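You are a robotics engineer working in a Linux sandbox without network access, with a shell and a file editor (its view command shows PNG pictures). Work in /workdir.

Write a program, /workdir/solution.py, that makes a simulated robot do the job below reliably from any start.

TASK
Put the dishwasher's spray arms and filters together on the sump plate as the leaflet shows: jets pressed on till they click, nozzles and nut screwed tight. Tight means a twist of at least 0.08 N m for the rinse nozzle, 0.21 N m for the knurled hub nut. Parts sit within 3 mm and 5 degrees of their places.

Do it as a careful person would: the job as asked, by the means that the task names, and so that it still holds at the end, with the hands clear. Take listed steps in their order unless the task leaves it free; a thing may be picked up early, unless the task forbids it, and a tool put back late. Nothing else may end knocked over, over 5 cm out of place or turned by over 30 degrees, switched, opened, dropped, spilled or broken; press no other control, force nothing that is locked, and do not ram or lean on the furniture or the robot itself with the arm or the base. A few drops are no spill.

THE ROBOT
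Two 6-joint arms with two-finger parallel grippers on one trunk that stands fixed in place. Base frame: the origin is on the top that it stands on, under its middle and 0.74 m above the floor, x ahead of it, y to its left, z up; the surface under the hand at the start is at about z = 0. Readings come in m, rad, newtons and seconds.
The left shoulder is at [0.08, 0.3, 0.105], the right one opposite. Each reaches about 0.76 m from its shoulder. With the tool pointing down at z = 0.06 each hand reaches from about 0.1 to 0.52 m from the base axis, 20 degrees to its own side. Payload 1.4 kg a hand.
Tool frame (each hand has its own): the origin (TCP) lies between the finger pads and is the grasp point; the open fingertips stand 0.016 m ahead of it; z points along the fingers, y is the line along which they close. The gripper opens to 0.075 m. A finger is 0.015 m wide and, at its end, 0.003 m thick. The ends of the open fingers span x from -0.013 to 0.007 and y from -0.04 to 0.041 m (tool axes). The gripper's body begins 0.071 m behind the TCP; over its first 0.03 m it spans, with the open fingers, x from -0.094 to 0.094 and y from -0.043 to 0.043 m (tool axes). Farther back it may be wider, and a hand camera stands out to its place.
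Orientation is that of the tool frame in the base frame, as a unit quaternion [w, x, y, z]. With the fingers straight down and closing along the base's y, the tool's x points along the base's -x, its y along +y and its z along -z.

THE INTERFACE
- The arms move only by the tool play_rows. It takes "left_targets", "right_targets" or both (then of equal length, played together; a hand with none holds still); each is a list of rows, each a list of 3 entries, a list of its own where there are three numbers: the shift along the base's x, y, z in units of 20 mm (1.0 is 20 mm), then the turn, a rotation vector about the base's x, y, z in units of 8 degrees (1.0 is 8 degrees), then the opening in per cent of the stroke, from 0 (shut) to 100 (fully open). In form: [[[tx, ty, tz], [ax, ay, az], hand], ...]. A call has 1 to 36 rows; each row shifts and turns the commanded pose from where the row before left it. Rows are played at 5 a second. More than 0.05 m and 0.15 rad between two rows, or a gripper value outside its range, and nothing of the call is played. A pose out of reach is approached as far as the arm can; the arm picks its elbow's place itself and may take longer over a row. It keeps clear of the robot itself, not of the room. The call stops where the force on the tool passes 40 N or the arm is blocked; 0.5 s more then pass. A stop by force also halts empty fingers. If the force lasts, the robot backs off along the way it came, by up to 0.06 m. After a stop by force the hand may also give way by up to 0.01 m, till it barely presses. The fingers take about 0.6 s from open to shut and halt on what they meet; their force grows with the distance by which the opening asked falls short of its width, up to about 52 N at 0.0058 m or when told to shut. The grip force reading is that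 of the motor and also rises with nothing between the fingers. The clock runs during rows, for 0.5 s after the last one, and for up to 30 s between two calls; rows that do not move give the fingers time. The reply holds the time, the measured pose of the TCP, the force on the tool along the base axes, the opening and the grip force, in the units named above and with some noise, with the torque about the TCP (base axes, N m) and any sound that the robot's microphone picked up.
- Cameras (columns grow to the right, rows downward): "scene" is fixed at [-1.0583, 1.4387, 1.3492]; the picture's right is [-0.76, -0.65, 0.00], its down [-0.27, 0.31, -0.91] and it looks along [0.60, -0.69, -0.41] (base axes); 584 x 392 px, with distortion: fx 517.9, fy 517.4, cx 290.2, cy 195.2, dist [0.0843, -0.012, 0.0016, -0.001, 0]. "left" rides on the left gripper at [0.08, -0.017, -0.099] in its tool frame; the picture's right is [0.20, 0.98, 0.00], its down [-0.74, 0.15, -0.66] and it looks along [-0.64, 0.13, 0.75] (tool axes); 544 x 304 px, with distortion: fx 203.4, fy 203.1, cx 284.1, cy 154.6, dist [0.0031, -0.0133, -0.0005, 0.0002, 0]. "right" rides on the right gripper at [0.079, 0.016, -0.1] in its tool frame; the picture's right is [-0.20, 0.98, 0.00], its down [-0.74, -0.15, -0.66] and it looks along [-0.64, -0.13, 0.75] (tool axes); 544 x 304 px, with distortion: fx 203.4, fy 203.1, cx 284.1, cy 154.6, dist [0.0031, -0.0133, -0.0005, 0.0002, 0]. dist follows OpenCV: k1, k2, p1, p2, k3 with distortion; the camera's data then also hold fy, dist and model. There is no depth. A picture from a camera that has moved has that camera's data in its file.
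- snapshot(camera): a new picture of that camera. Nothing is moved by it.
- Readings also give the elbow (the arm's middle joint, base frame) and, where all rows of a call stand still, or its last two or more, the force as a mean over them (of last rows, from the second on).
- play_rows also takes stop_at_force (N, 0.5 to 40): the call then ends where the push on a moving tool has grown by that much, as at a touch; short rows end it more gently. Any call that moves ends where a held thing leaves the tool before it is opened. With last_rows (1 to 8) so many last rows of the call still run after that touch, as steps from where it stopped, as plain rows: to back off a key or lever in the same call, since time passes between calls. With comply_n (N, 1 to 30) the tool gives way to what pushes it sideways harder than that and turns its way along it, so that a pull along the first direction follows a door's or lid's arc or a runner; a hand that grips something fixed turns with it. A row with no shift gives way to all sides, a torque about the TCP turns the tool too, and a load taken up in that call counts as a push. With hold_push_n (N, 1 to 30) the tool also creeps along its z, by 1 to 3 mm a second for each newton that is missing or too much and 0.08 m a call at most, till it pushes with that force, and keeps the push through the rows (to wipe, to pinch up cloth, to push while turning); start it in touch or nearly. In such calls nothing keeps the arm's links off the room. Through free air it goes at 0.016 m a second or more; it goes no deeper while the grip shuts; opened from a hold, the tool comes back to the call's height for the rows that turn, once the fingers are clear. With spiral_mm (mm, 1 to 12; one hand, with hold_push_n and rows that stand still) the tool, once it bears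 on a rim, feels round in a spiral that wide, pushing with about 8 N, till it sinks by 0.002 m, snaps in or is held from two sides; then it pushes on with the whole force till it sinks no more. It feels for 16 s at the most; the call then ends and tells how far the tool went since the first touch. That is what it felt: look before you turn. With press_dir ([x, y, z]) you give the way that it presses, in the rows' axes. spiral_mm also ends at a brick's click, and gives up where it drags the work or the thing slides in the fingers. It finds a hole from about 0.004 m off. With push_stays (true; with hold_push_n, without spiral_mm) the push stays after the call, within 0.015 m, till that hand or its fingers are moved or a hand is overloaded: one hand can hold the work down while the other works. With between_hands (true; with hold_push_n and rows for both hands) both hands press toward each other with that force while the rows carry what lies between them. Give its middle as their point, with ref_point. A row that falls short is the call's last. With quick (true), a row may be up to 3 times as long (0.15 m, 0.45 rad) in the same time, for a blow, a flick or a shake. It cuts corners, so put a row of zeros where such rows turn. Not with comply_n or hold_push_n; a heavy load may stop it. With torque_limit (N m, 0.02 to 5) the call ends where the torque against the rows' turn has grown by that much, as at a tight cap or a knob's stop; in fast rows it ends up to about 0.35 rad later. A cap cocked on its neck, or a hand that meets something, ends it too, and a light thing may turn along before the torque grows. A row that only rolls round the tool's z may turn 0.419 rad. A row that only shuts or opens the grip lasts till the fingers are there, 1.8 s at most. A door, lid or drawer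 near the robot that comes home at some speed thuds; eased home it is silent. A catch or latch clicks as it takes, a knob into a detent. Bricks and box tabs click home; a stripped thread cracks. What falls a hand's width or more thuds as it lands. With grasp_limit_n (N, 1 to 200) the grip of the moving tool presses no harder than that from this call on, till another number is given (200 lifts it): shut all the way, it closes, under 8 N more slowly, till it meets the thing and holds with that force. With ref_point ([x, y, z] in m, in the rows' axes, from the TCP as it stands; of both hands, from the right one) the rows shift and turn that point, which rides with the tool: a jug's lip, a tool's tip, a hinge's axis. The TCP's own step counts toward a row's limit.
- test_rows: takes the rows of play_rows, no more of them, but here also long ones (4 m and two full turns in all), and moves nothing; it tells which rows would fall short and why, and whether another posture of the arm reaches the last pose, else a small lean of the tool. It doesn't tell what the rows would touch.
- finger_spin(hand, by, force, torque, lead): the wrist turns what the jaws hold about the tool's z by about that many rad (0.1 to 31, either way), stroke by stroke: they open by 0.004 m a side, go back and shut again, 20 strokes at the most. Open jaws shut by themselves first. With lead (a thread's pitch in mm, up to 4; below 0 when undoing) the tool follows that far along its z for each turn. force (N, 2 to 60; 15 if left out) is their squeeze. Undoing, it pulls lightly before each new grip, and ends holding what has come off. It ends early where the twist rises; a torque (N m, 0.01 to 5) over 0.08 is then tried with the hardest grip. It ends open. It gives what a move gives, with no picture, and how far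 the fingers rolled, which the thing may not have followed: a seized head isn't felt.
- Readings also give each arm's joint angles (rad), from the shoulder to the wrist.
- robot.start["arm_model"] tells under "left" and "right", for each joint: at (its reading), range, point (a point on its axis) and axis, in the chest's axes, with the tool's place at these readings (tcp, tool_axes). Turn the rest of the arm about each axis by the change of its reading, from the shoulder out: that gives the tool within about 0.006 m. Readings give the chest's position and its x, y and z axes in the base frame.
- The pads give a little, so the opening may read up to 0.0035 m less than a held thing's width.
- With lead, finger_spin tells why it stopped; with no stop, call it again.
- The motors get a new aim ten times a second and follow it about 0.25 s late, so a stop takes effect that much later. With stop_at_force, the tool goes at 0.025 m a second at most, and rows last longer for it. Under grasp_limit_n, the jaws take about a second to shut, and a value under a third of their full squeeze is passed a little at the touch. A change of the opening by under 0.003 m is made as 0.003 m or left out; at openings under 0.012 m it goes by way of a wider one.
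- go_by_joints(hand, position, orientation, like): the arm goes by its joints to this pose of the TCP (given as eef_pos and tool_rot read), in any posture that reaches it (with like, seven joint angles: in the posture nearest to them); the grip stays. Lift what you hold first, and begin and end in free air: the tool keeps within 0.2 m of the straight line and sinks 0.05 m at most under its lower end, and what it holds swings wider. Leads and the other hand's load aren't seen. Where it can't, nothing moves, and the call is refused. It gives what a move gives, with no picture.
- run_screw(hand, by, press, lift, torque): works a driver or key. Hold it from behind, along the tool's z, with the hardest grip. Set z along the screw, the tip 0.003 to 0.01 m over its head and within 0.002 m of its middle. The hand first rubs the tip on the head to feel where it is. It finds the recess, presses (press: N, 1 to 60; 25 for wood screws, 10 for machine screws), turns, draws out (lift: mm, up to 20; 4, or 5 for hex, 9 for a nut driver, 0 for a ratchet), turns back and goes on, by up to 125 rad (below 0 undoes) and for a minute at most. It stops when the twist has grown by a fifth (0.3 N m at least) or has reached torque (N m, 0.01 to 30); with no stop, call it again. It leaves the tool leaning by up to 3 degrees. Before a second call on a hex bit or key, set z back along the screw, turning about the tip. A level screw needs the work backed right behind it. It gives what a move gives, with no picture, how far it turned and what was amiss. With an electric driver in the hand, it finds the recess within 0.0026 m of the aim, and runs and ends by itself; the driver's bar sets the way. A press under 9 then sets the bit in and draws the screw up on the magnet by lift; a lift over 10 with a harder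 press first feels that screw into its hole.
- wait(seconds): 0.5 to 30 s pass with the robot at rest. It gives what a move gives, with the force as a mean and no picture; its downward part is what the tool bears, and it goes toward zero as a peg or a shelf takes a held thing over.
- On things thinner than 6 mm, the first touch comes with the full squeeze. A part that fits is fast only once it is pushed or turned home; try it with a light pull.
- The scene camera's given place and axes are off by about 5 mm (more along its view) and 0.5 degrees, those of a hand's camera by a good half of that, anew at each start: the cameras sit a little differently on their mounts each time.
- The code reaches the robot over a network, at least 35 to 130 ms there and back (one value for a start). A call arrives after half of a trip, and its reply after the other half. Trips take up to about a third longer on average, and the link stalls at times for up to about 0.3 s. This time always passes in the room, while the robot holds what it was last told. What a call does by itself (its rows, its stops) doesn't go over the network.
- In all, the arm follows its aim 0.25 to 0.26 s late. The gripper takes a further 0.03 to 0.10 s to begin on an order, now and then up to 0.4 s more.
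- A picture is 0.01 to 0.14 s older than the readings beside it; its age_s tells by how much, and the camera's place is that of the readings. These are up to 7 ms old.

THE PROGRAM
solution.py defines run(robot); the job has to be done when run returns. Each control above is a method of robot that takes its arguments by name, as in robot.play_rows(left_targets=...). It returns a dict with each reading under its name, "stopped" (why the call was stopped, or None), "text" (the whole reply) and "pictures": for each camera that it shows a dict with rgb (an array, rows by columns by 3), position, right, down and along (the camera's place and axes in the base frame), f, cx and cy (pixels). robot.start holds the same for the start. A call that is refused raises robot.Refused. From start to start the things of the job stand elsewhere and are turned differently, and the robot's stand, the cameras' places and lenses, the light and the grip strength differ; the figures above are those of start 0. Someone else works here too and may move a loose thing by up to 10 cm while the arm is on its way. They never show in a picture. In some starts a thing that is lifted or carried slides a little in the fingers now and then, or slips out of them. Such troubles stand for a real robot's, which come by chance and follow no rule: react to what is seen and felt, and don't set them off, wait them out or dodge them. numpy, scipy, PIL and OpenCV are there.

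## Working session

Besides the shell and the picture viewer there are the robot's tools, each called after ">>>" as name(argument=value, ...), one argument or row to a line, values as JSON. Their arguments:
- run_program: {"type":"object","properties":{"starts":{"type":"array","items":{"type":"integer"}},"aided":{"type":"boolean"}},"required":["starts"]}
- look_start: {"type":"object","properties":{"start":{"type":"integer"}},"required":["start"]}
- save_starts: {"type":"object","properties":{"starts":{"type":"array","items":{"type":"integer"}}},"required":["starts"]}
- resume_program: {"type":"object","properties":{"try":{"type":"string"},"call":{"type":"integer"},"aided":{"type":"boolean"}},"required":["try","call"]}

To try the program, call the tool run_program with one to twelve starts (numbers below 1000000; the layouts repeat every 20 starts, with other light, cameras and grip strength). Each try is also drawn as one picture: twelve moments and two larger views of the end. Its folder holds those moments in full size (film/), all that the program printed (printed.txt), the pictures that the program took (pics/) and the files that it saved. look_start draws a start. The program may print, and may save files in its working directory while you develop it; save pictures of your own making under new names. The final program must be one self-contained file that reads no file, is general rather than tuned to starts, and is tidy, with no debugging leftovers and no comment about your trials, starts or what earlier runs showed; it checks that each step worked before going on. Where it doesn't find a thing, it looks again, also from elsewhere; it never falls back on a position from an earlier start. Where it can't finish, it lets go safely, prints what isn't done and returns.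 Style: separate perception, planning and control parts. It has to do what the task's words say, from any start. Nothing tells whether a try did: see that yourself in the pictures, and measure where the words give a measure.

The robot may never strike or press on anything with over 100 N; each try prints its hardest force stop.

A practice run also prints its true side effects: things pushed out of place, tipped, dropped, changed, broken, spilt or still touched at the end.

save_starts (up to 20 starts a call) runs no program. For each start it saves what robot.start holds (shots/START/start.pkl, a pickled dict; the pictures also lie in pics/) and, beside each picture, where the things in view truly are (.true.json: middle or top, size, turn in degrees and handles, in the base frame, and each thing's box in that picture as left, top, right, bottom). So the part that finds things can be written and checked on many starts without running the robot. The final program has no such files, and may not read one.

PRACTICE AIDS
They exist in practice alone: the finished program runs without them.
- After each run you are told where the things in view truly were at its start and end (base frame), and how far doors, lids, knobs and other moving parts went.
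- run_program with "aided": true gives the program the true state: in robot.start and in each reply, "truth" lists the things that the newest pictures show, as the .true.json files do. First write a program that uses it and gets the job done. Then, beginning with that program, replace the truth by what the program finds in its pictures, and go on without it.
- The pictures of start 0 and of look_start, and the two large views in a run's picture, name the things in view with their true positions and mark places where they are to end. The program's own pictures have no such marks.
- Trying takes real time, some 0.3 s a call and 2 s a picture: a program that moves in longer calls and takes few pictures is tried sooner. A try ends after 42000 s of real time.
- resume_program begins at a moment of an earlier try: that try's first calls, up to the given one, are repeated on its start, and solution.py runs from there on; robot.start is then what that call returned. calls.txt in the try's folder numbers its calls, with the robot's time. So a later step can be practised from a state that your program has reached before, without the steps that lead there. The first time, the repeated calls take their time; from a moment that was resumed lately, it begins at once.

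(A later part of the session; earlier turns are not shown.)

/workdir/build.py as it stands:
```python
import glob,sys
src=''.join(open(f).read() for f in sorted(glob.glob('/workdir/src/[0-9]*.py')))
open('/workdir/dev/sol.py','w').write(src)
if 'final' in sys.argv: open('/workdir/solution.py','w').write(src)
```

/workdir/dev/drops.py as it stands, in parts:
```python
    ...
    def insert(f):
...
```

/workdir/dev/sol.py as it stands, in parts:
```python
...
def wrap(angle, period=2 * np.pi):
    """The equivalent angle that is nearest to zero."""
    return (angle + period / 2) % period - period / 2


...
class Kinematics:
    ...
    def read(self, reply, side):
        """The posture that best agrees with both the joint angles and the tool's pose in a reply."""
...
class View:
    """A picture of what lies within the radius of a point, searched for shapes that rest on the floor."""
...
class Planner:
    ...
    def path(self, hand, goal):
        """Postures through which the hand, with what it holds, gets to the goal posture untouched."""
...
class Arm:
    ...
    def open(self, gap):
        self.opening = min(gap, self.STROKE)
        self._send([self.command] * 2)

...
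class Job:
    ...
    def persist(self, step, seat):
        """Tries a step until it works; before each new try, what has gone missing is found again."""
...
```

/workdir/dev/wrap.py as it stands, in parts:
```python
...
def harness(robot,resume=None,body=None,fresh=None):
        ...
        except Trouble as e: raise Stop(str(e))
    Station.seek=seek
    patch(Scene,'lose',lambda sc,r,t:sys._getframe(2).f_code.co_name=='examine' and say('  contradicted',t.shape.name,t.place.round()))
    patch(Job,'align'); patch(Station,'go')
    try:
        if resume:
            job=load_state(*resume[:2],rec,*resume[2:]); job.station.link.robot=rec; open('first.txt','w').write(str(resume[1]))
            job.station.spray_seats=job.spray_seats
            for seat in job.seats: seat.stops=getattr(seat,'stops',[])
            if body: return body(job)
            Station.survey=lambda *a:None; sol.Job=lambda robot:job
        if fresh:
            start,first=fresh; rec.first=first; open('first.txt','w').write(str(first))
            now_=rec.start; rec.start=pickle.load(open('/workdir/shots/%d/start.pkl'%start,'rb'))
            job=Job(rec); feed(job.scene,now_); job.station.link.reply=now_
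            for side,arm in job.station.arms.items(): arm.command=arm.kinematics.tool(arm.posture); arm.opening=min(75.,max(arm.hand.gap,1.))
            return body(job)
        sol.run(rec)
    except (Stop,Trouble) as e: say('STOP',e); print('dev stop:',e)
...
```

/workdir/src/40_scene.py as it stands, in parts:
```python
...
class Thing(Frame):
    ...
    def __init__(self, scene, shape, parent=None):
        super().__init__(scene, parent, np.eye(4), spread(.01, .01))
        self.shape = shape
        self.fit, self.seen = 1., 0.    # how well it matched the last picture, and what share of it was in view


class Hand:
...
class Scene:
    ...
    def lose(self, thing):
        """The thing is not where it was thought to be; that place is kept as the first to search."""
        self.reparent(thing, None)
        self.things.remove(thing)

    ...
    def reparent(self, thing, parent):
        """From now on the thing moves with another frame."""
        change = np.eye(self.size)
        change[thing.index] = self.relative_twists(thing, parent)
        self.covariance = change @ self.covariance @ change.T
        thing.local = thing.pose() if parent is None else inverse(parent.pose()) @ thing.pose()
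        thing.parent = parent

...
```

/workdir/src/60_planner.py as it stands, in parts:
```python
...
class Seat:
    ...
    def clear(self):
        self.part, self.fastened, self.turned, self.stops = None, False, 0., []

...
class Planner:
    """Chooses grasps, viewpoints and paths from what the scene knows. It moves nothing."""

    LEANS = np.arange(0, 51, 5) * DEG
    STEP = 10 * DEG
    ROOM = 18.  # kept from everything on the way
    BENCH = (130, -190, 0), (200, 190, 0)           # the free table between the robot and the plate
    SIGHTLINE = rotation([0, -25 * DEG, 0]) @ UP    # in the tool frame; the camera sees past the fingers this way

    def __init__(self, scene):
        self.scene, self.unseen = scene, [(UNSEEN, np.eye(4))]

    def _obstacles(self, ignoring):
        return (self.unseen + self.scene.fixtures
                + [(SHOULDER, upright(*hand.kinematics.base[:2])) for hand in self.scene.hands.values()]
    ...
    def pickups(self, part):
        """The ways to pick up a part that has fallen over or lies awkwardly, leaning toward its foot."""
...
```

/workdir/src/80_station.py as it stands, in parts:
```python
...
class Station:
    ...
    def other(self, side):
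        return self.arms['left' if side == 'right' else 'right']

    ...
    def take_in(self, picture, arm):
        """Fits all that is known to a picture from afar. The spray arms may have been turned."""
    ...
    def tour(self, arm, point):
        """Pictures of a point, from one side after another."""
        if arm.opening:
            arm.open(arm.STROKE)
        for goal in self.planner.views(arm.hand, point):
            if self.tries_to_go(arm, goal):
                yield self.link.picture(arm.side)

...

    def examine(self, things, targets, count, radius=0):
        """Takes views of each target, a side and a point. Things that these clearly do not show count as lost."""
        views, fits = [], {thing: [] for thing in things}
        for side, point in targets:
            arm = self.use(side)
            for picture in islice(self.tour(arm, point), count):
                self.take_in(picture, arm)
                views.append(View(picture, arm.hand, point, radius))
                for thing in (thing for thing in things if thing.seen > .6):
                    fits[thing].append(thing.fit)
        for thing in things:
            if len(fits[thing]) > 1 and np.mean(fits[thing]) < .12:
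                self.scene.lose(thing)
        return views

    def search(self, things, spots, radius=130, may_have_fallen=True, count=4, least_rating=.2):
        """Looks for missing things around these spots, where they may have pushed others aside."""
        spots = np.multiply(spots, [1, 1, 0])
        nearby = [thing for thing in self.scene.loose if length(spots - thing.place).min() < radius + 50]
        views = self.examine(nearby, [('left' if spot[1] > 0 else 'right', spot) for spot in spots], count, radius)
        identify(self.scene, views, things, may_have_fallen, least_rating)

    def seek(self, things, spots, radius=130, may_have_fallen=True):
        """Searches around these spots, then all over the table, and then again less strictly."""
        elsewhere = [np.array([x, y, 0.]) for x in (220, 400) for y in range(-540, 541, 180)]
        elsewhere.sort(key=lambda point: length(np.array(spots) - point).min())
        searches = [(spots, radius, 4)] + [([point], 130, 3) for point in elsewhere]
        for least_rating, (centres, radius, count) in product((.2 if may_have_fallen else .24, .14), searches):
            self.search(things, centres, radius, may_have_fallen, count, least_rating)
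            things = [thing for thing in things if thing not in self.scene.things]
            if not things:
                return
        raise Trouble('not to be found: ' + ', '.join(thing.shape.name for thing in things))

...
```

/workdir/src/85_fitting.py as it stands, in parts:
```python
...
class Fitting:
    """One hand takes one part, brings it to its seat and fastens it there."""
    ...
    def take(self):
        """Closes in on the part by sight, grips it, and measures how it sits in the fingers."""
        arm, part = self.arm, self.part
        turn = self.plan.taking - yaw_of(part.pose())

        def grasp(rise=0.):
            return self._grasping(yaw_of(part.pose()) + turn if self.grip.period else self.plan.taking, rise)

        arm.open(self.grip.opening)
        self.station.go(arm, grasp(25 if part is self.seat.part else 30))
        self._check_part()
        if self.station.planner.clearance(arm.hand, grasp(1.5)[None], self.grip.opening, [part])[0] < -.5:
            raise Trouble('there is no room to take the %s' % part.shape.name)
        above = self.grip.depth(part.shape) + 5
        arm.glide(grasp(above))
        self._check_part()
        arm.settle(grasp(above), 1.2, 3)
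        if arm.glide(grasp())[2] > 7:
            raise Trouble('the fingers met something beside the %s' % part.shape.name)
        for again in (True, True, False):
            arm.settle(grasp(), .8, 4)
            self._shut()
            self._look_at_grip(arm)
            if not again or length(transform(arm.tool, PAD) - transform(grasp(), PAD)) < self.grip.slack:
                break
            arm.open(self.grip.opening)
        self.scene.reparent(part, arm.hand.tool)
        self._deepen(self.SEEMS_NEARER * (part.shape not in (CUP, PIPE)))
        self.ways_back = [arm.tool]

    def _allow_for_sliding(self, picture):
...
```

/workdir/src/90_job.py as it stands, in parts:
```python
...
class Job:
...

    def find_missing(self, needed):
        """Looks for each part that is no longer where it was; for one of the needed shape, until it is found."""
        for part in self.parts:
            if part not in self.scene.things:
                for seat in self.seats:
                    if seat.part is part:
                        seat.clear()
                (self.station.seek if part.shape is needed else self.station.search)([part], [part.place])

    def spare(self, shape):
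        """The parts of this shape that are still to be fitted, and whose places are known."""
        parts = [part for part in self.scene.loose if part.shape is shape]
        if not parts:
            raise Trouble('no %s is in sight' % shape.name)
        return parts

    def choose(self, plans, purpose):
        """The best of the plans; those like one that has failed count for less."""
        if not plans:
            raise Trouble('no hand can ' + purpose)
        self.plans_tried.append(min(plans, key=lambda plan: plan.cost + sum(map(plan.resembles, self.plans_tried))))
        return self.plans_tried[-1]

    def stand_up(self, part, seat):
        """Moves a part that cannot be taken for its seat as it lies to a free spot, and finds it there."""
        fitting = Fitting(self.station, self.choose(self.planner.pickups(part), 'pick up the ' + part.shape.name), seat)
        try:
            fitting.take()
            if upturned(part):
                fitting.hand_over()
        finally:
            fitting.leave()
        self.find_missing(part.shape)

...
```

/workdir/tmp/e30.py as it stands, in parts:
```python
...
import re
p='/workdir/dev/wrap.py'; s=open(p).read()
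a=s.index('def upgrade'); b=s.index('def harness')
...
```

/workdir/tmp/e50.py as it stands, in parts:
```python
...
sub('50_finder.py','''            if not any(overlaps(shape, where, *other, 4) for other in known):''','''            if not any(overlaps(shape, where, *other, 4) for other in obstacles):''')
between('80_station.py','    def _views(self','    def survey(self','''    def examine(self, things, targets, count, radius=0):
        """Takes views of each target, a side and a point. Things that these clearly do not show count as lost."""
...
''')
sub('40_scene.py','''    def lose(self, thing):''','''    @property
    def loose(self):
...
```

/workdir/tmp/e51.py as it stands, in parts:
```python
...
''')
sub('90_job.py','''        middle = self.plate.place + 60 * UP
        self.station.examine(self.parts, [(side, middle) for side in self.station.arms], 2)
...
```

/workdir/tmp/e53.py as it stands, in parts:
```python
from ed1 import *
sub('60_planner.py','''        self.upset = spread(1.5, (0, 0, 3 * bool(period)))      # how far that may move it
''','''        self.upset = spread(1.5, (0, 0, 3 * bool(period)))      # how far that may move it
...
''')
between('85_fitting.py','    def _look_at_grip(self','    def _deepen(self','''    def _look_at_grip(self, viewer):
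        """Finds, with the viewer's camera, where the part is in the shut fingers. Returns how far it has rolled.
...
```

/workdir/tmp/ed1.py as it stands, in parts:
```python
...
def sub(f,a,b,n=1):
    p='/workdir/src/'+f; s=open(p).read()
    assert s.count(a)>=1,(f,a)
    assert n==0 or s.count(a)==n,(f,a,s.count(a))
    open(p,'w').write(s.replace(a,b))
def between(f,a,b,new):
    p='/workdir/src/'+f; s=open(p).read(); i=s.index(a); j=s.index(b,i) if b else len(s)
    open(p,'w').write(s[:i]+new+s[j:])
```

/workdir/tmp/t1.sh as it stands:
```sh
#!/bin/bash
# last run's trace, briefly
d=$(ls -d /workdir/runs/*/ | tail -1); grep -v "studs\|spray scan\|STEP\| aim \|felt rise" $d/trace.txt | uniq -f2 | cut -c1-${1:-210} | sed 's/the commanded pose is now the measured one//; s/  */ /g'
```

```bash
cd /workdir; tmp/t1.sh 260; ls runs/046_start27 | head -50; grep STEP runs/046_start27/trace.txt
```

```text
[653 1070s] plan right cost 5.3 lean 15 take 91 fit 34 swing 0 from [136. 66. 0.]
[663 1086s] took ['0.49/0.81', '0.43/0.81', 'grip'] gap 28.0 fit 0.43 in hand [ 3.66 -0.12 18.32]
[666 1093s] DROP rinse arm at [272. 16. 128.]
[681 1120s] identify 4 views: arm(196,93) middle [197. 93. 11.] tilt 0 rating 0.35 (true [197. 88.] z[ 0. 35.] yaw -123.0 tilt 4)
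[682 1155s] plan right cost 5.5 lean 15 take 57 fit 34 swing 0 from [197. 93. 0.]
[695 1172s] took ['0.28/0.81', '0.26/0.81', 'grip'] gap 28.2 fit 0.20 in hand [ 2.84 -0.23 18.09]
[698 1181s] DROP rinse arm at [325. -27. 156.]
[712 1204s] identify 4 views: arm(263,-9) middle [269. -12. 63.] tilt 147 rating 0.26F (true [269. -14.] z[ -9. 135.] yaw -167.0 tilt 143)
[712 1204s] plan right cost 3.8 lean 0 take 13 fit 0 swing 0 from [263. -10. 72.]
[724 1248s] grip seen by right gap 13.6 roll -68 tilt 86 fit 0.54/0.23 (true [268. -13.] z[ -5. 131.] yaw -166.0 tilt 150)
[724 1248s] took ['0.41/0.66', '0.43/0.63'] gap 13.6 fit 0.54 in hand [-62.76 6.73 -22.83]
[730 1262s] set down at [ 160. -186. 46.] tilt 48 lean 141 (true [ 157. -188.] z[-10. 108.] yaw 122.0 tilt 135)
[734 1267s] TROUBLE in go : there is no free way for the right hand
[736 1301s] identify 1 views: arm(274,-230) middle [ 275. -222. 47.] tilt 59 rating 0.21F (true [ 143. -202.] z[-5. 34.] yaw 121.0 tilt 90)
[736 1301s] TROUBLE in fill : no hand can bring the rinse arm to its seat
[736 1301s] plan right cost 5.7 lean 10 take 10 fit 0 swing 0 from [ 274. -231. 42.]
[739 1317s] TROUBLE in _check_part : the rinse arm is not where it was
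[751 1339s] identify 4 views: arm(350,-223) middle [ 351. -233. 12.] tilt 118 rating 0.27F (true [ 143. -202.] z[-5. 34.] yaw 121.0 tilt 90)
[751 1339s] plan right cost 17.6 lean -10 take -1 fit 0 swing 0 from [ 351. -224. 17.]
[754 1375s] TROUBLE in _check_part : the rinse arm is not where it was
[766 1396s] identify 4 views: arm(495,-271) middle [ 488. -272. 16.] tilt 133 rating 0.25F (true [ 143. -202.] z[-5. 34.] yaw 121.0 tilt 90)
[766 1396s] plan right cost 5.5 lean -20 take -93 fit 0 swing 0 from [ 496. -272. 24.]
[769 1430s] TROUBLE in _check_part : the rinse arm is not where it was
[781 1450s] identify 4 views: arm(502,-158) middle [ 494. -158. 13.] tilt 131 rating 0.24F (true [ 143. -202.] z[-5. 34.] yaw 121.0 tilt 90)
[781 1450s] plan right cost 7.1 lean -30 take -91 fit 0 swing 0 from [ 502. -158. 20.]
[784 1487s] TROUBLE in _check_part : the rinse arm is not where it was
[796 1509s] identify 4 views: rinse arm MISSING (true [ 143. -202.] z[-5. 34.] yaw 121.0 tilt 90)
[803 1549s] identify 3 views: arm(497,-119) middle [ 490. -119. 18.] tilt 134 rating 0.28F (true [ 143. -202.] z[-5. 34.] yaw 121.0 tilt 90)
[803 1549s] TROUBLE in fill : no hand can pick up the rinse arm
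[803 1549s] STOP no hand can pick up the rinse arm
[803 1549s] END cpu 367
calls.txt
film
film.png
first.txt
log.pkl
looks.pkl
pics
printed.txt
solution.py
state_652.pkl
state_681.pkl
state_712.pkl
state_736.pkl
state_751.pkl
state_766.pkl
state_781.pkl
state_803.pkl
trace.txt
views_681.pkl
views_712.pkl
views_736.pkl
views_751.pkl
views_766.pkl
views_781.pkl
views_796.pkl
views_803.pkl
[652 1063s] STEP 12 rinse arm fill cpu 0
[681 1120s] STEP 12 rinse arm fill cpu 44
[712 1204s] STEP 12 rinse arm fill cpu 90
[736 1301s] STEP 12 rinse arm fill cpu 133
[751 1339s] STEP 12 rinse arm fill cpu 185
[766 1396s] STEP 12 rinse arm fill cpu 233
[781 1450s] STEP 12 rinse arm fill cpu 282
[803 1549s] STEP 12 rinse arm fill cpu 366
[803 1549s] STEP 12 rinse arm fill cpu 366
[803 1549s] STEP 12 rinse arm fill cpu 366
[803 1549s] STEP 12 rinse arm fill cpu 366
[803 1549s] STEP 12 rinse arm fill cpu 367
```

```bash
cd /workdir; cat src/20_shapes.py; cat tmp/o6.py; cat tmp/o7.py; cat tmp/o8.py
```

```text
# ======================================================================== shapes of the parts and the hand
# An edge is sampled in rows of six numbers: a point, and the stretch of edge that it stands for.

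NO_EDGES = np.zeros((0, 6))


def line_edge(start, end, spacing=2.5):
    start, end = np.asarray(start, float), np.asarray(end, float)
    count = int(np.ceil(length(end - start) / spacing))
    share = (np.arange(count)[:, None] + .5) / count
    return np.hstack([start + (end - start) * share, np.tile((end - start) / count, (count, 1))])


def circle_edge(centre, z, radius):
    count = int(8 + 1.8 * radius)
    angle = (np.arange(count) + .5) * 2 * np.pi / count
    c, s, arc = np.cos(angle), np.sin(angle), 2 * np.pi * radius / count
    return np.c_[centre[0] + radius * c, centre[1] + radius * s, np.full(count, z), -s * arc, c * arc, 0 * c]


def polygon_edge(corners, z, spacing=4., closed=True):
    pairs = zip(corners, np.roll(corners, -1, axis=0)[:None if closed else -1])
    return np.vstack([line_edge([*a, z], [*b, z], spacing) for a, b in pairs])


def rounded_rectangle(half_x, half_y, radius):
    angles = (np.arange(4)[:, None] + np.linspace(0, 1, 4)) * np.pi / 2
    centres = np.array([[1, 1], [-1, 1], [-1, -1], [1, -1]]) * [half_x - radius, half_y - radius]
    return (centres[:, None] + radius * np.stack([np.cos(angles), np.sin(angles)], -1)).reshape(-1, 2)


class Round:
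    """An upright cylinder or cone, perhaps bored through. `shows` names the edges that can be seen."""

    def __init__(self, bottom, top, radius, top_radius=None, bore=0., at=(0, 0), shows='top foot sides bore'):
        self.bottom, self.top, self.radius, self.bore = bottom, top, radius, bore
        self.top_radius = radius if top_radius is None else top_radius
        self.slope = (self.top_radius - radius) / (top - bottom)
        self.at, self.shows_sides = np.array(at, float), 'sides' in shows
        circles = {'top': (top, self.top_radius), 'foot': (bottom, radius), 'bore': (top, bore)}
        self.rims = np.vstack([NO_EDGES] + [circle_edge(at, z, r) for name, (z, r) in circles.items()
                                            if name in shows and r])

    def points(self):
        """Some points all over its side."""
        heights = np.linspace(self.bottom, self.top, int((self.top - self.bottom) / 10) + 2)
        return np.vstack([circle_edge(self.at, z, self.radius + self.slope * (z - self.bottom))[::2, :3]
                          for z in heights])

    def edges(self, eye):
        away = eye[:2] - self.at
        cosine = (self.radius + self.slope * (eye[2] - self.bottom)) / max(length(away), 1e-6)
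        if not self.shows_sides or abs(cosine) >= 1:
            return self.rims
        angles = np.arctan2(away[1], away[0]) + np.array([1, -1]) * np.arccos(cosine)
        return np.vstack([self.rims] + [
            line_edge([*self.at + self.radius * way, self.bottom], [*self.at + self.top_radius * way, self.top])
            for way in np.c_[np.cos(angles), np.sin(angles)]])

    def _crossing(self, eye, rays, radius, slope):
        """Where the rays enter and leave an endless cone, in shares of their length."""
        away, width, growth = eye[:2] - self.at, radius + slope * (eye[2] - self.bottom), slope * rays[:, 2]
        a = rays[:, 0] ** 2 + rays[:, 1] ** 2 - growth ** 2 + 1e-9
        b = rays[:, :2] @ away - width * growth
        square = b * b - a * (away @ away - width ** 2)
        root = np.sqrt(np.maximum(square, 0))
        first, second = (-b - root) / a, (-b + root) / a
        enter = np.where((a > 0) | (growth > 0), first, -np.inf)
        leave = np.where((a > 0) | (growth <= 0), second, np.inf)
        return np.where(square > 0, enter, np.inf), leave

    def hides(self, eye, rays, skin=0.25):
        ends = (np.array([[self.bottom + skin / 5], [self.top - skin / 5]]) - eye[2]) / (rays[:, 2] + 1e-9)
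        enter, leave = self._crossing(eye, rays, self.radius - skin, self.slope)
        enter, leave = np.maximum(enter, ends.min(0)).clip(0), np.minimum(leave, ends.max(0)).clip(None, 1)
        hidden = leave > enter
        if self.bore:
            bore_enter, bore_leave = self._crossing(eye, rays, self.bore + skin, 0)
            hidden &= (bore_enter > enter) | (bore_leave < leave)
        return hidden

    def distance(self, points):
        z, out = points[..., 2], length(points[..., :2] - self.at)
        side = out - self.radius - self.slope * (z.clip(self.bottom, self.top) - self.bottom)
        if self.bore:
            side = np.maximum(side, self.bore - out)
        return np.maximum(side, np.maximum(self.bottom - z, z - self.top))


class Block:
    """The convex solid around some corners, with those of its edges that can be seen."""

    def __init__(self, corners, *edges):
        self.corners = np.array(corners, float)
        planes = np.unique(np.round(ConvexHull(self.corners).equations, 5), axis=0)
        self.normals, self.offsets = planes[:, :3], planes[:, 3]
        self.lines = np.vstack([NO_EDGES, *edges])

    @classmethod
    def prism(cls, polygon, bottom, top, *edges):
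        return cls([(x, y, z) for x, y in polygon for z in (bottom, top)], *edges)

    @classmethod
    def box(cls, low, high):
        return cls(list(product(*zip(low, high))))

    def points(self):
        return np.vstack([self.corners, self.lines[::2, :3]])

    def edges(self, eye):
        return self.lines

    def hides(self, eye, rays, skin=0.1):
        towards = rays @ self.normals.T + 1e-9
        share = -(self.offsets + skin + self.normals @ eye) / towards
        enter, leave = np.where(towards < 0, share, 0).max(1), np.where(towards > 0, share, 1).min(1)
        return leave.clip(None, 1) > enter.clip(0)

    def distance(self, points):
        return (points @ self.normals.T + self.offsets).max(-1)


class Shape:
    """A kind of thing. Its origin is the middle of its underside; a long thing lies along x."""

    def __init__(self, name, colour, solids, patch=(), period=0.):
        self.name, self.colour, self.solids = name, colour, solids
        self.patch = np.array(patch, float)     # points that show its colour
        self.period = period                    # the turn after which it looks the same; 0 if it is round
        self.points = np.vstack([solid.points() for solid in solids])
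        self.reach, self.height = length(self.points[:, :2]).max(), self.points[:, 2].max()
        self.box, self.middle = (self.points.min(0), self.points.max(0)), self.height / 2 * UP

    def lying(self, tilt):
        """The pose at which it lies so tilted on a level floor, with its middle over the origin."""
        where = pose(rotation([tilt, 0, 0])) @ pose(place=-self.middle)
        return pose(place=-transform(where, self.points)[:, 2].min() * UP) @ where if tilt else np.eye(4)

    def edges(self, eye):
        return np.vstack([solid.edges(eye) for solid in self.solids])

    def hides(self, eye, rays, **skin):
        return np.any([solid.hides(eye, rays, **skin) for solid in self.solids], axis=0)

    def distance(self, points):
        """The distance of points from the shape; far from it, a lower bound."""
        result = length(points - points.clip(*self.box))
        near = result < 25
        result[near] = np.min([solid.distance(points[near]) for solid in self.solids], axis=0)
        return result


def ring_points(radius, z):
    return circle_edge((0, 0), z, radius)[::3, :3]


def ring_shape(name, colour, radius, bore, height):
    return Shape(name, colour, [Round(.5, height - .5, radius, bore=bore)], ring_points((radius + bore) / 2, height))


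def spray_arm_shape(name, colour, hub, bore, foot, height, reach, widths, studs, stud_radius, stud_top):
    """A hub with two blades, on which studs stand at the given distances from the middle."""
    solids = [Round(foot, height, hub, bore=bore)]
    root = np.sqrt(hub ** 2 - widths[0] ** 2)
    for side in (1, -1):
        blade = side * np.array([(root, -widths[0]), (reach, -widths[1]), (reach, widths[1]), (root, widths[0])])
        solids.append(Block.prism(blade, foot, height, *(polygon_edge(blade, z, closed=False) for z in (foot, height))))
        solids += [Round(height, stud_top, stud_radius, at=(side * x, 0), shows='top sides') for x in studs]
    patch = [(side * x, 0, height / 2) for side in (1, -1) for x in np.linspace(hub + 5, reach - 8, 8)]
    return Shape(name, colour, solids, patch, np.pi)


def plate_shape():
    """The sump plate with the pipe's socket, the stepped spindle and the two seats for the filter cups."""
    outline = rounded_rectangle(84.3, 159.7, 8)
    solids = [Block.prism(outline, 0, PLATE_FLOOR, polygon_edge(outline, .4, 5), polygon_edge(outline, 10.6, 5)),
              Round(PLATE_FLOOR, 26.1, 15.8, bore=12.9, at=SOCKET),
              Round(PLATE_FLOOR, 13.1, 25.2, shows='foot sides'), Round(13.1, 23.6, 25.2, 16.8, shows='sides'),
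              Round(23.6, 51.6, 16.8, shows='top sides'), Round(51.6, SPINDLE_STEP, 6.9),
              Round(SPINDLE_STEP, SPINDLE_TOP, 3.85, shows='top sides')]
    for seat in SEATS:
        solids += [Round(PLATE_FLOOR, 20, 26.3, bore=23.5, at=seat, shows='foot sides bore'),
                   Round(0, PLATE_FLOOR + .3, 19.2, at=seat, shows='top')]
    return Shape('sump plate', 'grey', solids, rounded_rectangle(70, 145, 40) @ np.eye(2, 3) + 8 * UP, 2 * np.pi)


def tray_shape():
    outline = rounded_rectangle(145.7, 113.3, 12)
    solids = [Block.prism(outline, 0, TRAY_FLOOR - .1, polygon_edge(outline, .4, 6), polygon_edge(outline, 9.5, 6))]
    return Shape('tray', 'grey', solids, rounded_rectangle(130, 98, 60) @ np.eye(2, 3) + 4 * UP, np.pi)


def nozzle_shape():
    corners = 9.8 * np.array([(np.cos(a), np.sin(a)) for a in np.arange(6) * np.pi / 3])
    edges = [polygon_edge(corners, z, 2) for z in (.4, 11)] + [line_edge([*c, .4], [*c, 11]) for c in corners]
    solids = [Block.prism(corners, .4, 11, *edges), Round(11, 17, 8.8, 3.4, shows='top sides')]
    return Shape('rinse nozzle', 'golden', solids, ring_points(6, 8), np.pi / 3)


TRAY_FLOOR, PLATE_FLOOR, SPINDLE_STEP, SPINDLE_TOP = 4., 7., 121., 138.8
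SEATS, SOCKET = ((-35.5, 72.2), (-35.5, -72.2)), (58., -132.3)
JET_STUDS, NOZZLE_STUDS = (45., 78., 111.), (58., 106.3)

PLATE, TRAY, NOZZLE = plate_shape(), tray_shape(), nozzle_shape()
BUSH = ring_shape('bearing bush', 'white', 15.8, 7.4, 12)
SLEEVE = ring_shape('spacer sleeve', 'dark', 12.6, 7.2, 24)
COLLAR = ring_shape('top collar', 'green', 13.55, 3.9, 8)
NUT = ring_shape('knurled hub nut', 'dark', 15.25, 3.8, 16)
PIPE = Shape('overflow pipe', 'grey', [Round(.4, 92.6, 11.6, bore=8.4)], [z * UP for z in range(10, 85, 8)])
JET = Shape('wash jet', 'golden', [Round(.4, 12.7, 7.85), Round(12.7, 17, 7.85, 3.7, bore=1.5, shows='sides bore')],
            ring_points(5, 8))
CUP = Shape('filter cup', 'grey', [Round(.4, 25.8, 22.4, 21.6, bore=21, shows='top foot sides'),
                                   Round(0, 1, 21, shows=''), Round(32.3, 41, 7.7)], ring_points(16, 15))
WASH_ARM = spray_arm_shape('wash arm', 'blue', 19.8, 7.6, 1.7, 17.6, 124.4, (15.5, 10.6), JET_STUDS, 3.8, 25.3)
RINSE_ARM = spray_arm_shape('rinse arm', 'grey', 14.7, 7.9, .3, 13.7, 117.5, (6.3, 6.3), NOZZLE_STUDS, 2.3, 21.4)

FLOORS = {TRAY: TRAY_FLOOR, PLATE: PLATE_FLOOR}
SPRAY_ARMS = WASH_ARM, RINSE_ARM


def resting_tilts(shape):
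    """A fallen part stands or lies on its side, or rests on a rim or its shoulders; a spray arm can lie any way."""
    others = [45, 135, 180] if shape in SPRAY_ARMS else {CUP: [30, 132], NOZZLE: [132]}.get(shape, [])
    return np.array([0, 90] + others) * DEG


# Room that the hands keep out of. The leaflet's is given from the middle between the two trays.
SHOULDER = Shape('shoulder', None, [Round(0, 160, 66)])
TRUNK = Shape('trunk', None, [Round(0, 600, 55), Block.box((-200, -170, 0), (35, 170, 600))])
LEAFLET = Shape('leaflet', None, [Block([(x, y, z) for x, z in ((146, 0), (258, 280), (330, 0)) for y in (-212, 212)])])
UNSEEN = Shape('what is not yet seen', None, [Block.box((170, -700, 0), (600, 700, 98)),
                                              Block.box((170, -230, 0), (600, 230, 142))])

FINGERTIP = 14.     # how far the fingers reach beyond the tool's origin


def hand_shapes(side, gap):
    """The hand in the tool frame: as its own camera sees it, and with that camera and the wrist."""
    solids = []
    for near in (True, False):
        shoulder = (24.8, -54.8) if near else (22.7, -49.5)
        mirror = np.array([1, 1 if near == (side == 'right') else -1, 1])
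        root, knee, waist, tip, tip_in, tip_back, waist_in, waist_back, root_back, *rest = mirror * (np.array([
            (7, shoulder[0], -68), (7, *shoulder), (7, 7.26, -12.7), (7, 2.52, FINGERTIP), (7, -.22, FINGERTIP),
            (-6.3, -.22, FINGERTIP), (6.1, 1, -12.7), (-29.4, 1.05, -12.7), (-77.1, 3.68, -68),
            (-6.3, 2.3, FINGERTIP), (-29.4, 6, -12.7), (-77.1, 23, -68), (6, 2.5, -68)]) + [0, gap / 2, 0])
        seen = [line_edge(a + (b - a) * .08, a + (b - a) * share) for a, b, share in
                ((knee, waist, .92), (waist, tip, .92), (tip, tip_in, .92), (tip_in, tip_back, .92),
                 (tip_back, root_back, .56))]
        solids += [Block([waist, tip, tip_in, tip_back, waist_in, waist_back, *rest[:2]], *seen),
                   Block([root, knee, waist, waist_in, waist_back, root_back, *rest[1:]])]
    half = max(54, gap / 2 + 26)
    solids.append(Block.box((-94, -half, -130), (7.5, half, -66)))
    lens = [(x, y * (1 if side == 'right' else -1), z) for y in (-9, 41)
            for x, z in ((98, -83), (62, -113), (114, -102), (78, -132))]
    wrist = Block.prism([(75 * np.cos(a) - 44, 75 * np.sin(a)) for a in np.arange(8) * np.pi / 4], -260, -130)
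    return Shape('hand', 'dark', solids), Shape('hand', 'dark', solids + [Block(lens), wrist])
from rp import *
job,f=job_at(*eval(sys.argv[2])); P=job.planner; sc=job.scene; rnd=np.random.default_rng(0)
for side,h in sc.hands.items():
    o=np.sign(h.kinematics.base[1]); h.follow(h.posture_for(tool_pose(h.kinematics.base+[120,150*o,95],50*DEG*o,20*DEG))[0],42.)
park={s:h.joints.posture for s,h in sc.hands.items()}
I=int(sys.argv[3]); seat=job.seats[I]; part=job.parts[I]; n=bad=none=0
for k in range(int(sys.argv[1])):
    w=upright(136,65,0,-89*DEG) if k==0 else upright(*rnd.uniform(*P.BENCH)[:2],0,rnd.uniform(0,np.pi))
    if k and min(o.distance(transform(inverse(t)@w,part.shape.patch)).min() for o,t in P._obstacles([part]))<25: continue
    part.parent,part.local=None,w; plans=P.bringings([part],seat); n+=1
    if not plans: none+=1; print('no plan',w[:2,3].round(),round(yaw_of(w)/DEG),len(P.pickups(part))); continue
    p=min(plans,key=lambda p:p.cost); h=sc.hands[p.side]; g=lambda r:shifted(p.grip.tools(w,p.taking,p.lean),r*UP)
    try:
        P.path(h,h.posture_for(g(30))[0]); stage='carry'
        h.follow(h.posture_for(g(0))[0],28.); sc.reparent(part,h.tool); h.follow(h.posture_for(g(28))[0],28.)
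        where=seat.pose()@upright(z=seat.entry+12); turn=p.fitting+p.swing-heading_of(where@inverse(part.local)); turn-=wrap(turn,np.pi)*(I in (4,12))
        P.path(h,h.posture_for(where@upright(yaw=turn)@inverse(part.local))[0])
    except Trouble: bad+=1; print('no way',part.parent is not None,w[:2,3].round(),round(yaw_of(w)/DEG),p.side)
    h.follow(park[p.side],42.)
print(n,'bad',bad,'none',none)
from f1 import *
F={**pickle.load(open('armfinds0.pkl','rb')),**pickle.load(open('armfinds1.pkl','rb'))}
new=sorted(glob.glob('/workdir/runs/046_start27/views_*.pkl')); k=int(sys.argv[1])
for f in new[k::2]:
    sc,views,things,T=load(f); S=things[0].shape
    known=[(x.shape,x.pose()) for x in sc.things if x.shape is not TRAY]
    fs=sorted(fallen_finds(views,S,1,known)+standing_finds(views,S,1,known),key=lambda f:-f.rating)
    F[f]=[(x.pose,x.rating) for x in fs]
pickle.dump({f:F[f] for f in new[k::2]},open('armfinds%d.pkl'%(k+2),'wb'))
from f1 import *
F={}
for k in range(4): F.update(pickle.load(open('armfinds%d.pkl'%k,'rb')))
for f in sorted(F):
    sc,views,things,T=load(f); S=things[0].shape
    if S is not RINSE_ARM: continue
    t=truth(T,S.name); c=np.array(t['centre'])*1e3 if t else np.zeros(3)
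    known=[(x.shape,x.pose()) for x in sc.things if x.shape is not TRAY]
    hub=Shape('hub',S.colour,S.solids[:1],S.patch); tr=[];fa=[]
    for w,r in F[f]:
        if r<.15: continue
        ok=length(transform(w,S.middle)[:2]-c[:2])<14
        if len(tr if ok else fa)>=3: continue
        m,s=np.transpose([v.rate(hub,v.polish(S,w) if 0 else w,[(S,w),*known]) for v in views])
        (tr if ok else fa).append('%.2f/%.2f(%.1f)'%(r,m@s/(s.sum()+.2),s.sum()))
    print(f[14:17],f[-7:-4],t and t['tilt'],'T',*tr,' F',*fa)
```

```bash
cd /workdir; cp -r src tmp/src_v9; cd tmp; cat > ed_a.py <<'EOF'
from ed1 import *
sub('40_scene.py', """        self.fit, self.seen = 1., 0.    # how well it matched the last picture, and what share of it was in view
""", """        self.fit, self.seen = 1., 0.    # how well it matched the last picture, and what share of it was in view
        self.missed_at = []             # the places where it has been missed since a hand last got hold of it
""")
sub('40_scene.py', '''        """The thing is not where it was thought to be; that place is kept as the first to search."""
        self.reparent(thing, None)
''', '''        """The thing is not where it was thought to be."""
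        thing.missed_at = thing.missed_at + [thing.place]
        self.reparent(thing, None)
''')
sub('85_fitting.py', """        self.ways_back = [arm.tool]
""", """        self.ways_back, part.missed_at = [arm.tool], []
""")
sub('60_planner.py', "BENCH = (130, -190, 0), (200, 190, 0) ", "BENCH = (130, -130, 0), (200, 130, 0) ")
between('80_station.py', "    def examine(self", "        for thing in things:\n            if len(fits", '''    def examine(self, things, targets, count, radius=0):
        """Takes views of each target, a side and a point; those that the arm on that side cannot take, the other does.

        Things that the views clearly do not show count as lost.
        """
        views, fits = [], {thing: [] for thing in things}
        for side, point in targets:
            arms = map(self.use, (side, self.other(side).side))
            for arm, picture in islice(((arm, picture) for arm in arms for picture in self.tour(arm, point)), count):
                self.take_in(picture, arm)
                views.append(View(picture, arm.hand, point, radius))
                for thing in (thing for thing in things if thing.seen > .6):
                    fits[thing].append(thing.fit)
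''')
sub('80_station.py', '''        """Searches around these spots, then all over the table, and then again less strictly."""
''', '''        """Searches around these spots, then all over the table, and then again less and less strictly."""
''')
sub('80_station.py', """        for least_rating, (centres, radius, count) in product((.2 if may_have_fallen else .24, .14), searches):
""", """        least_ratings = (.29, .2, .14) if may_have_fallen else (.24, .14)
        for least_rating, (centres, radius, count) in product(least_ratings, searches):
""")
between('90_job.py', "    def find_missing(self", "    def spare(self", '''    def find_missing(self, needed):
        """Looks for each part that is no longer where it was; for one of the needed shape, until it is found.

        A part that is missed again may have been mistaken for something else, so it is sought more strictly.
        """
        for part in (part for part in self.parts if part not in self.scene.things):
            for seat in self.seats:
                if seat.part is part:
                    seat.clear()
            first, *later = part.missed_at
            if not later:
                self.station.search([part], [first])
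            if part.shape is needed and part not in self.scene.things:
                self.station.seek([part], [first, *later[-1:]])

''')
sub('90_job.py', """        fitting = Fitting(self.station, self.choose(self.planner.pickups(part), 'pick up the ' + part.shape.name), seat)
""", """        plans = self.planner.pickups(part)
        if not plans:
            self.scene.lose(part)
        fitting = Fitting(self.station, self.choose(plans, 'pick up the ' + part.shape.name), seat)
""")
EOF
python3 ed_a.py; cd ..; python3 build.py; awk 'length>120{print FILENAME": "FNR}' src/*; grep -n "def load_state" -A25 dev/dbg.py
```

```text
79:def load_state(run,n,rec,start='*'):
80-    import glob
81-    class U(pickle.Unpickler):
82-        def persistent_load(s,k): return rec if k=='rec' else getattr(_sol,k)
83-    if rec: rec.first=n
84-    return U(open(glob.glob('/workdir/runs/%03d_start%s/state_%d.pkl'%(run,start,n))[0],'rb')).load()
85-Rec.first=0
86-def trace_looks():
87-    look0=Job.look
88-    def look(job,arm,*a,**k):
89-        p=look0(job,arm,*a,**k); rec=job.link.robot; sc=job.scene
90-        cv2.imwrite('o%03d.jpg'%(rec.first+len(rec.log)-1),overlay(sc,p,arm.hand,sc.things+[arm.hand.fingers],2)[::-1,::-1]); return p
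91-    Job.look=look
92-def replay(run,start=None):
93-    """yields (index,name,args,reply,picture or None)"""
94-    import glob,os
95-    d=glob.glob('/workdir/runs/%03d_start%s'%(run,'*' if start is None else start))[0]; log=pickle.load(open(d+'/log.pkl','rb'))
96-    files=sorted((f for f in glob.glob(d+'/pics/*.png') if '/000_' not in f and 'scene' not in f),key=lambda f:int(os.path.basename(f).split('_')[0]))
97-    n=sum(x[0]=='snapshot' for x in log); files=iter(files[len(files)-n:])
98-    for i,(name,k,r) in enumerate(log):
99-        yield i,name,k,r,(Picture({**r['pictures'][k['camera']],'rgb':cv2.imread(next(files))[:,:,::-1]}) if name=='snapshot' else None)
100-def tray_truth(n):
101-    T=union_truth(n); out={}
102-    for side,nom,ref in (('left',(350,290),(450,345)),('right',(350,-330),(445,-335))):
103-        c=[t for t in T if t['name']=='filter cup' and (t['centre'][1]>0)==(side=='left')][0]
104-        out[side]=np.array(c['centre'][:2])*1e3+(rotation([0,0,np.radians(c['yaw']+90)])[:2,:2]@(np.array(nom)-ref))
```

```bash
cd /workdir; diff -r src tmp/src_v9 | grep -c '^[<>]'; grep -n "missed_at" src/*; python3 - <<'EOF'
s=open('dev/wrap.py').read()
if 'missed_at' not in s:
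    s=s.replace("            for seat in job.seats: seat.stops=getattr(seat,'stops',[])\n","            for seat in job.seats: seat.stops=getattr(seat,'stops',[])\n            for t in job.scene.frames: t.missed_at=getattr(t,'missed_at',[])\n")
    open('dev/wrap.py','w').write(s)
EOF
python3 build.py
cat > solution.py <<'EOF'
import sys; sys.path.insert(0,'/workdir/dev')
from drops import *
def body(job):
    part=job.parts[12]; part.missed_at=[np.array([160.,-186,46])]
    job.persist(job.fill,job.seats[12])
def run(robot): harness(robot,resume=(46,736,27),body=body)
EOF
```

```text
47
src/40_scene.py:68:        self.missed_at = []             # the places where it has been missed since a hand last got hold of it
src/40_scene.py:217:        thing.missed_at = thing.missed_at + [thing.place]
src/85_fitting.py:129:        self.ways_back, part.missed_at = [arm.tool], []
src/90_job.py:70:            first, *later = part.missed_at
```

>>> resume_program(
  try="046_start27",
  call=736,
  aided=true,
)

```text
start 27: the program ran to its end; ended at 7852 s after 1292 calls; force stops 0; side effects: none; picture: runs/047_start27/film.png
truly, at the start (base frame, m): sump plate middle [0.327, -0.03, 0.07], turned -91.0 degrees; filter cup middle [0.45, 0.345, 0.025], turned -90.0 degrees; filter cup middle [0.445, -0.335, 0.025], turned -90.0 degrees; overflow pipe middle [0.445, -0.402, 0.051], turned -90.0 degrees; bearing bush middle [0.388, 0.368, 0.01], turned -90.0 degrees; wash arm middle [0.35, 0.228, 0.017], turned 0.0 degrees; spacer sleeve middle [0.393, 0.32, 0.016], turned -75.0 degrees; rinse arm middle [0.35, -0.265, 0.015], turned 0.0 degrees; top collar middle [0.36, -0.342, 0.008], turned -90.0 degrees; knurled hub nut middle [0.36, -0.404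, 0.012], turned -90.0 degrees; wash jet middle [0.242, 0.37, 0.013], turned -90.0 degrees; wash jet middle [0.242, 0.315, 0.013], turned -90.0 degrees; wash jet middle [0.288, 0.37, 0.013], turned -90.0 degrees; wash jet middle [0.288, 0.315, 0.013], turned -90.0 degrees; wash jet middle [0.334, 0.37, 0.013], turned -90.0 degrees; wash jet middle [0.336, 0.285, 0.013], turned -148.0 degrees
truly, at the end (base frame, m): sump plate middle [0.327, -0.03, 0.07], turned -91.0 degrees; filter cup middle [0.292, 0.043, 0.029], turned -98.0 degrees; filter cup middle [0.29, -0.101, 0.029], turned -91.0 degrees; overflow pipe middle [0.382, -0.163, 0.055], turned -37.0 degrees; wash arm middle [0.327, -0.03, 0.077], turned -154.0 degrees; spacer sleeve middle [0.327, -0.03, 0.094], turned -180.0 degrees; rinse arm middle [0.313, -0.002, 0.019], turned -142.0 degrees; top collar middle [0.36, -0.348, 0.008], turned -90.0 degrees; knurled hub nut middle [0.36, -0.41, 0.012], turned -90.0 degrees; wash jet middle [0.426, 0.019, 0.09], turned 140.0 degrees; wash jet middle [0.397, 0.004, 0.09], turned 128.0 degrees; wash jet middle [0.367, -0.01, 0.09], turned 151.0 degrees; wash jet middle [0.227, -0.079, 0.09], turned 140.0 degrees; wash jet middle [0.257, -0.065, 0.09], turned 135.0 degrees; wash jet middle [0.287, -0.05, 0.09], turned 106.0 degrees; rinse nozzle middle [0.245, -0.348, 0.013], turned -90.0 degrees
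Trying again, because the right arm did not get to its goal.
Trying again, because the fingers did not get hold of the rinse arm.
Trying again, because the rinse arm is not where it was.
Trying again, because the rinse arm is not where it was.
Trying again, because the rinse arm is not where it was.
Trying again, because the rinse arm is not where it was.
Trying again, because the rinse arm is not where it was.
Trying again, because the rinse arm is not where it was.
Trying again, because the rinse arm is not where it was.
dev stop: the rinse arm is not where it was
```

```bash
cd /workdir; tmp/t1.sh 260
```

```text
[736 1295s] plan right cost 5.2 lean 0 take 10 fit 0 swing 0 from [ 274. -231. 42.]
[738 1302s] TROUBLE in go : the right arm did not get to its goal
[741 1306s] robot: ['right hand out of reach, approached as far as the arm can: row 4 (row 4: joint 4 at its end (1 is at the shoulder); short by 0.026 m and 0.14 rad)']
[759 1345s] identify 8 views: rinse arm MISSING (true [313. -2.] z[ 1. 37.] yaw -142.0 tilt 143)
[766 1388s] identify 3 views: rinse arm MISSING (true [313. -2.] z[ 1. 37.] yaw -142.0 tilt 143)
[792 1553s] TROUBLE in go : there is no free way for the right hand
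[794 1557s] identify 3 views: rinse arm MISSING (true [313. -2.] z[ 1. 37.] yaw -142.0 tilt 143)
[877 2006s] identify 8 views: arm(332,-220) middle [ 333. -231. 10.] tilt 110 rating 0.27F (true [313. -2.] z[ 1. 37.] yaw -142.0 tilt 143)
[877 2006s] plan right cost 16.3 lean 20 take -0 fit 0 swing 0 from [ 333. -221. 14.]
[889 2052s] TROUBLE in take : the fingers did not get hold of the rinse arm
[910 2089s] identify 8 views: rinse arm MISSING (true [313. -2.] z[ 1. 37.] yaw -142.0 tilt 143)
[917 2131s] identify 3 views: rinse arm MISSING (true [313. -2.] z[ 1. 37.] yaw -142.0 tilt 143)
[943 2295s] TROUBLE in go : there is no free way for the right hand
[945 2299s] identify 3 views: rinse arm MISSING (true [313. -2.] z[ 1. 37.] yaw -142.0 tilt 143)
[1028 2744s] identify 8 views: arm(334,-240) middle [ 334. -230. 15.] tilt 64 rating 0.24F (true [313. -2.] z[ 1. 37.] yaw -142.0 tilt 143)
[1028 2744s] plan right cost 6.8 lean 10 take -1 fit 0 swing 0 from [ 334. -240. 10.]
[1031 2779s] TROUBLE in _check_part : the rinse arm is not where it was
[1052 2817s] identify 8 views: rinse arm MISSING (true [313. -2.] z[ 1. 37.] yaw -142.0 tilt 143)
[1059 2862s] identify 3 views: rinse arm MISSING (true [313. -2.] z[ 1. 37.] yaw -142.0 tilt 143)
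[1085 3025s] TROUBLE in go : there is no free way for the right hand
[1087 3029s] identify 3 views: rinse arm MISSING (true [313. -2.] z[ 1. 37.] yaw -142.0 tilt 143)
[1170 3470s] identify 8 views: arm(348,-225) middle [ 348. -215. 23.] tilt 77 rating 0.22F (true [313. -2.] z[ 1. 37.] yaw -142.0 tilt 143)
[1170 3470s] plan right cost 9.7 lean 30 take 0 fit 0 swing 0 from [ 348. -226. 20.]
[1173 3504s] TROUBLE in _check_part : the rinse arm is not where it was
[1194 3543s] identify 8 views: rinse arm MISSING (true [313. -2.] z[ 1. 37.] yaw -142.0 tilt 143)
[1201 3585s] identify 3 views: rinse arm MISSING (true [313. -2.] z[ 1. 37.] yaw -142.0 tilt 143)
[1227 3747s] TROUBLE in go : there is no free way for the right hand
[1229 3751s] identify 3 views: rinse arm MISSING (true [313. -2.] z[ 1. 37.] yaw -142.0 tilt 143)
[1312 4179s] identify 8 views: arm(495,-210) middle [ 488. -210. 16.] tilt 136 rating 0.25F (true [313. -2.] z[ 1. 37.] yaw -142.0 tilt 143)
[1312 4179s] plan right cost 5.2 lean -10 take -97 fit 0 swing 0 from [ 496. -211. 24.]
[1315 4213s] TROUBLE in _check_part : the rinse arm is not where it was
[1336 4252s] identify 8 views: rinse arm MISSING (true [313. -2.] z[ 1. 37.] yaw -142.0 tilt 143)
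[1343 4295s] identify 3 views: rinse arm MISSING (true [313. -2.] z[ 1. 37.] yaw -142.0 tilt 143)
[1369 4459s] TROUBLE in go : there is no free way for the right hand
[1371 4463s] identify 3 views: rinse arm MISSING (true [313. -2.] z[ 1. 37.] yaw -142.0 tilt 143)
[1454 4888s] identify 8 views: arm(501,-193) middle [ 494. -193. 12.] tilt 130 rating 0.27F (true [313. -2.] z[ 1. 37.] yaw -142.0 tilt 143)
[1454 4888s] plan right cost 5.6 lean -20 take -96 fit 0 swing 0 from [ 502. -193. 19.]
[1457 4924s] TROUBLE in _check_part : the rinse arm is not where it was
[1478 4963s] identify 8 views: rinse arm MISSING (true [313. -2.] z[ 1. 37.] yaw -142.0 tilt 143)
[1485 5006s] identify 3 views: rinse arm MISSING (true [313. -2.] z[ 1. 37.] yaw -142.0 tilt 143)
[1511 5170s] TROUBLE in go : there is no free way for the right hand
[1513 5174s] identify 3 views: rinse arm MISSING (true [313. -2.] z[ 1. 37.] yaw -142.0 tilt 143)
[1596 5612s] identify 8 views: arm(498,-202) middle [ 491. -202. 14.] tilt 134 rating 0.25F (true [313. -2.] z[ 1. 37.] yaw -142.0 tilt 143)
[1596 5612s] plan right cost 6.1 lean -30 take -97 fit 0 swing 0 from [ 499. -203. 21.]
[1599 5648s] TROUBLE in _check_part : the rinse arm is not where it was
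[1620 5688s] identify 8 views: rinse arm MISSING (true [313. -2.] z[ 1. 37.] yaw -142.0 tilt 143)
[1627 5730s] identify 3 views: rinse arm MISSING (true [313. -2.] z[ 1. 37.] yaw -142.0 tilt 143)
[1653 5896s] TROUBLE in go : there is no free way for the right hand
[1655 5900s] identify 3 views: rinse arm MISSING (true [313. -2.] z[ 1. 37.] yaw -142.0 tilt 143)
[1738 6344s] identify 8 views: arm(489,-279) middle [ 481. -280. 20.] tilt 131 rating 0.26F (true [313. -2.] z[ 1. 37.] yaw -142.0 tilt 143)
[1738 6344s] plan right cost 5.0 lean 0 take -95 fit 0 swing 0 from [ 490. -280. 27.]
[1741 6380s] TROUBLE in _check_part : the rinse arm is not where it was
[1762 6419s] identify 8 views: rinse arm MISSING (true [313. -2.] z[ 1. 37.] yaw -142.0 tilt 143)
[1769 6462s] identify 3 views: rinse arm MISSING (true [313. -2.] z[ 1. 37.] yaw -142.0 tilt 143)
[1795 6628s] TROUBLE in go : there is no free way for the right hand
[1797 6632s] identify 3 views: rinse arm MISSING (true [313. -2.] z[ 1. 37.] yaw -142.0 tilt 143)
[1880 7081s] identify 8 views: arm(479,-215) middle [ 487. -217. 22.] tilt 134 rating 0.25F (true [313. -2.] z[ 1. 37.] yaw -142.0 tilt 143)
[1880 7081s] plan right cost 5.2 lean -10 take -99 fit 0 swing 0 from [ 480. -215. 29.]
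[1883 7116s] TROUBLE in _check_part : the rinse arm is not where it was
[1904 7156s] identify 8 views: rinse arm MISSING (true [313. -2.] z[ 1. 37.] yaw -142.0 tilt 143)
[1911 7198s] identify 3 views: rinse arm MISSING (true [313. -2.] z[ 1. 37.] yaw -142.0 tilt 143)
[1937 7364s] TROUBLE in go : there is no free way for the right hand
[1939 7368s] identify 3 views: rinse arm MISSING (true [313. -2.] z[ 1. 37.] yaw -142.0 tilt 143)
[2022 7813s] identify 8 views: arm(482,-307) middle [ 475. -308. 25.] tilt 132 rating 0.28F (true [313. -2.] z[ 1. 37.] yaw -142.0 tilt 143)
[2022 7813s] plan right cost 4.9 lean 10 take -89 fit 0 swing 0 from [ 483. -308. 32.]
[2025 7848s] TROUBLE in _check_part : the rinse arm is not where it was
[2028 7852s] STOP the rinse arm is not where it was
[2028 7852s] END cpu 6354
```

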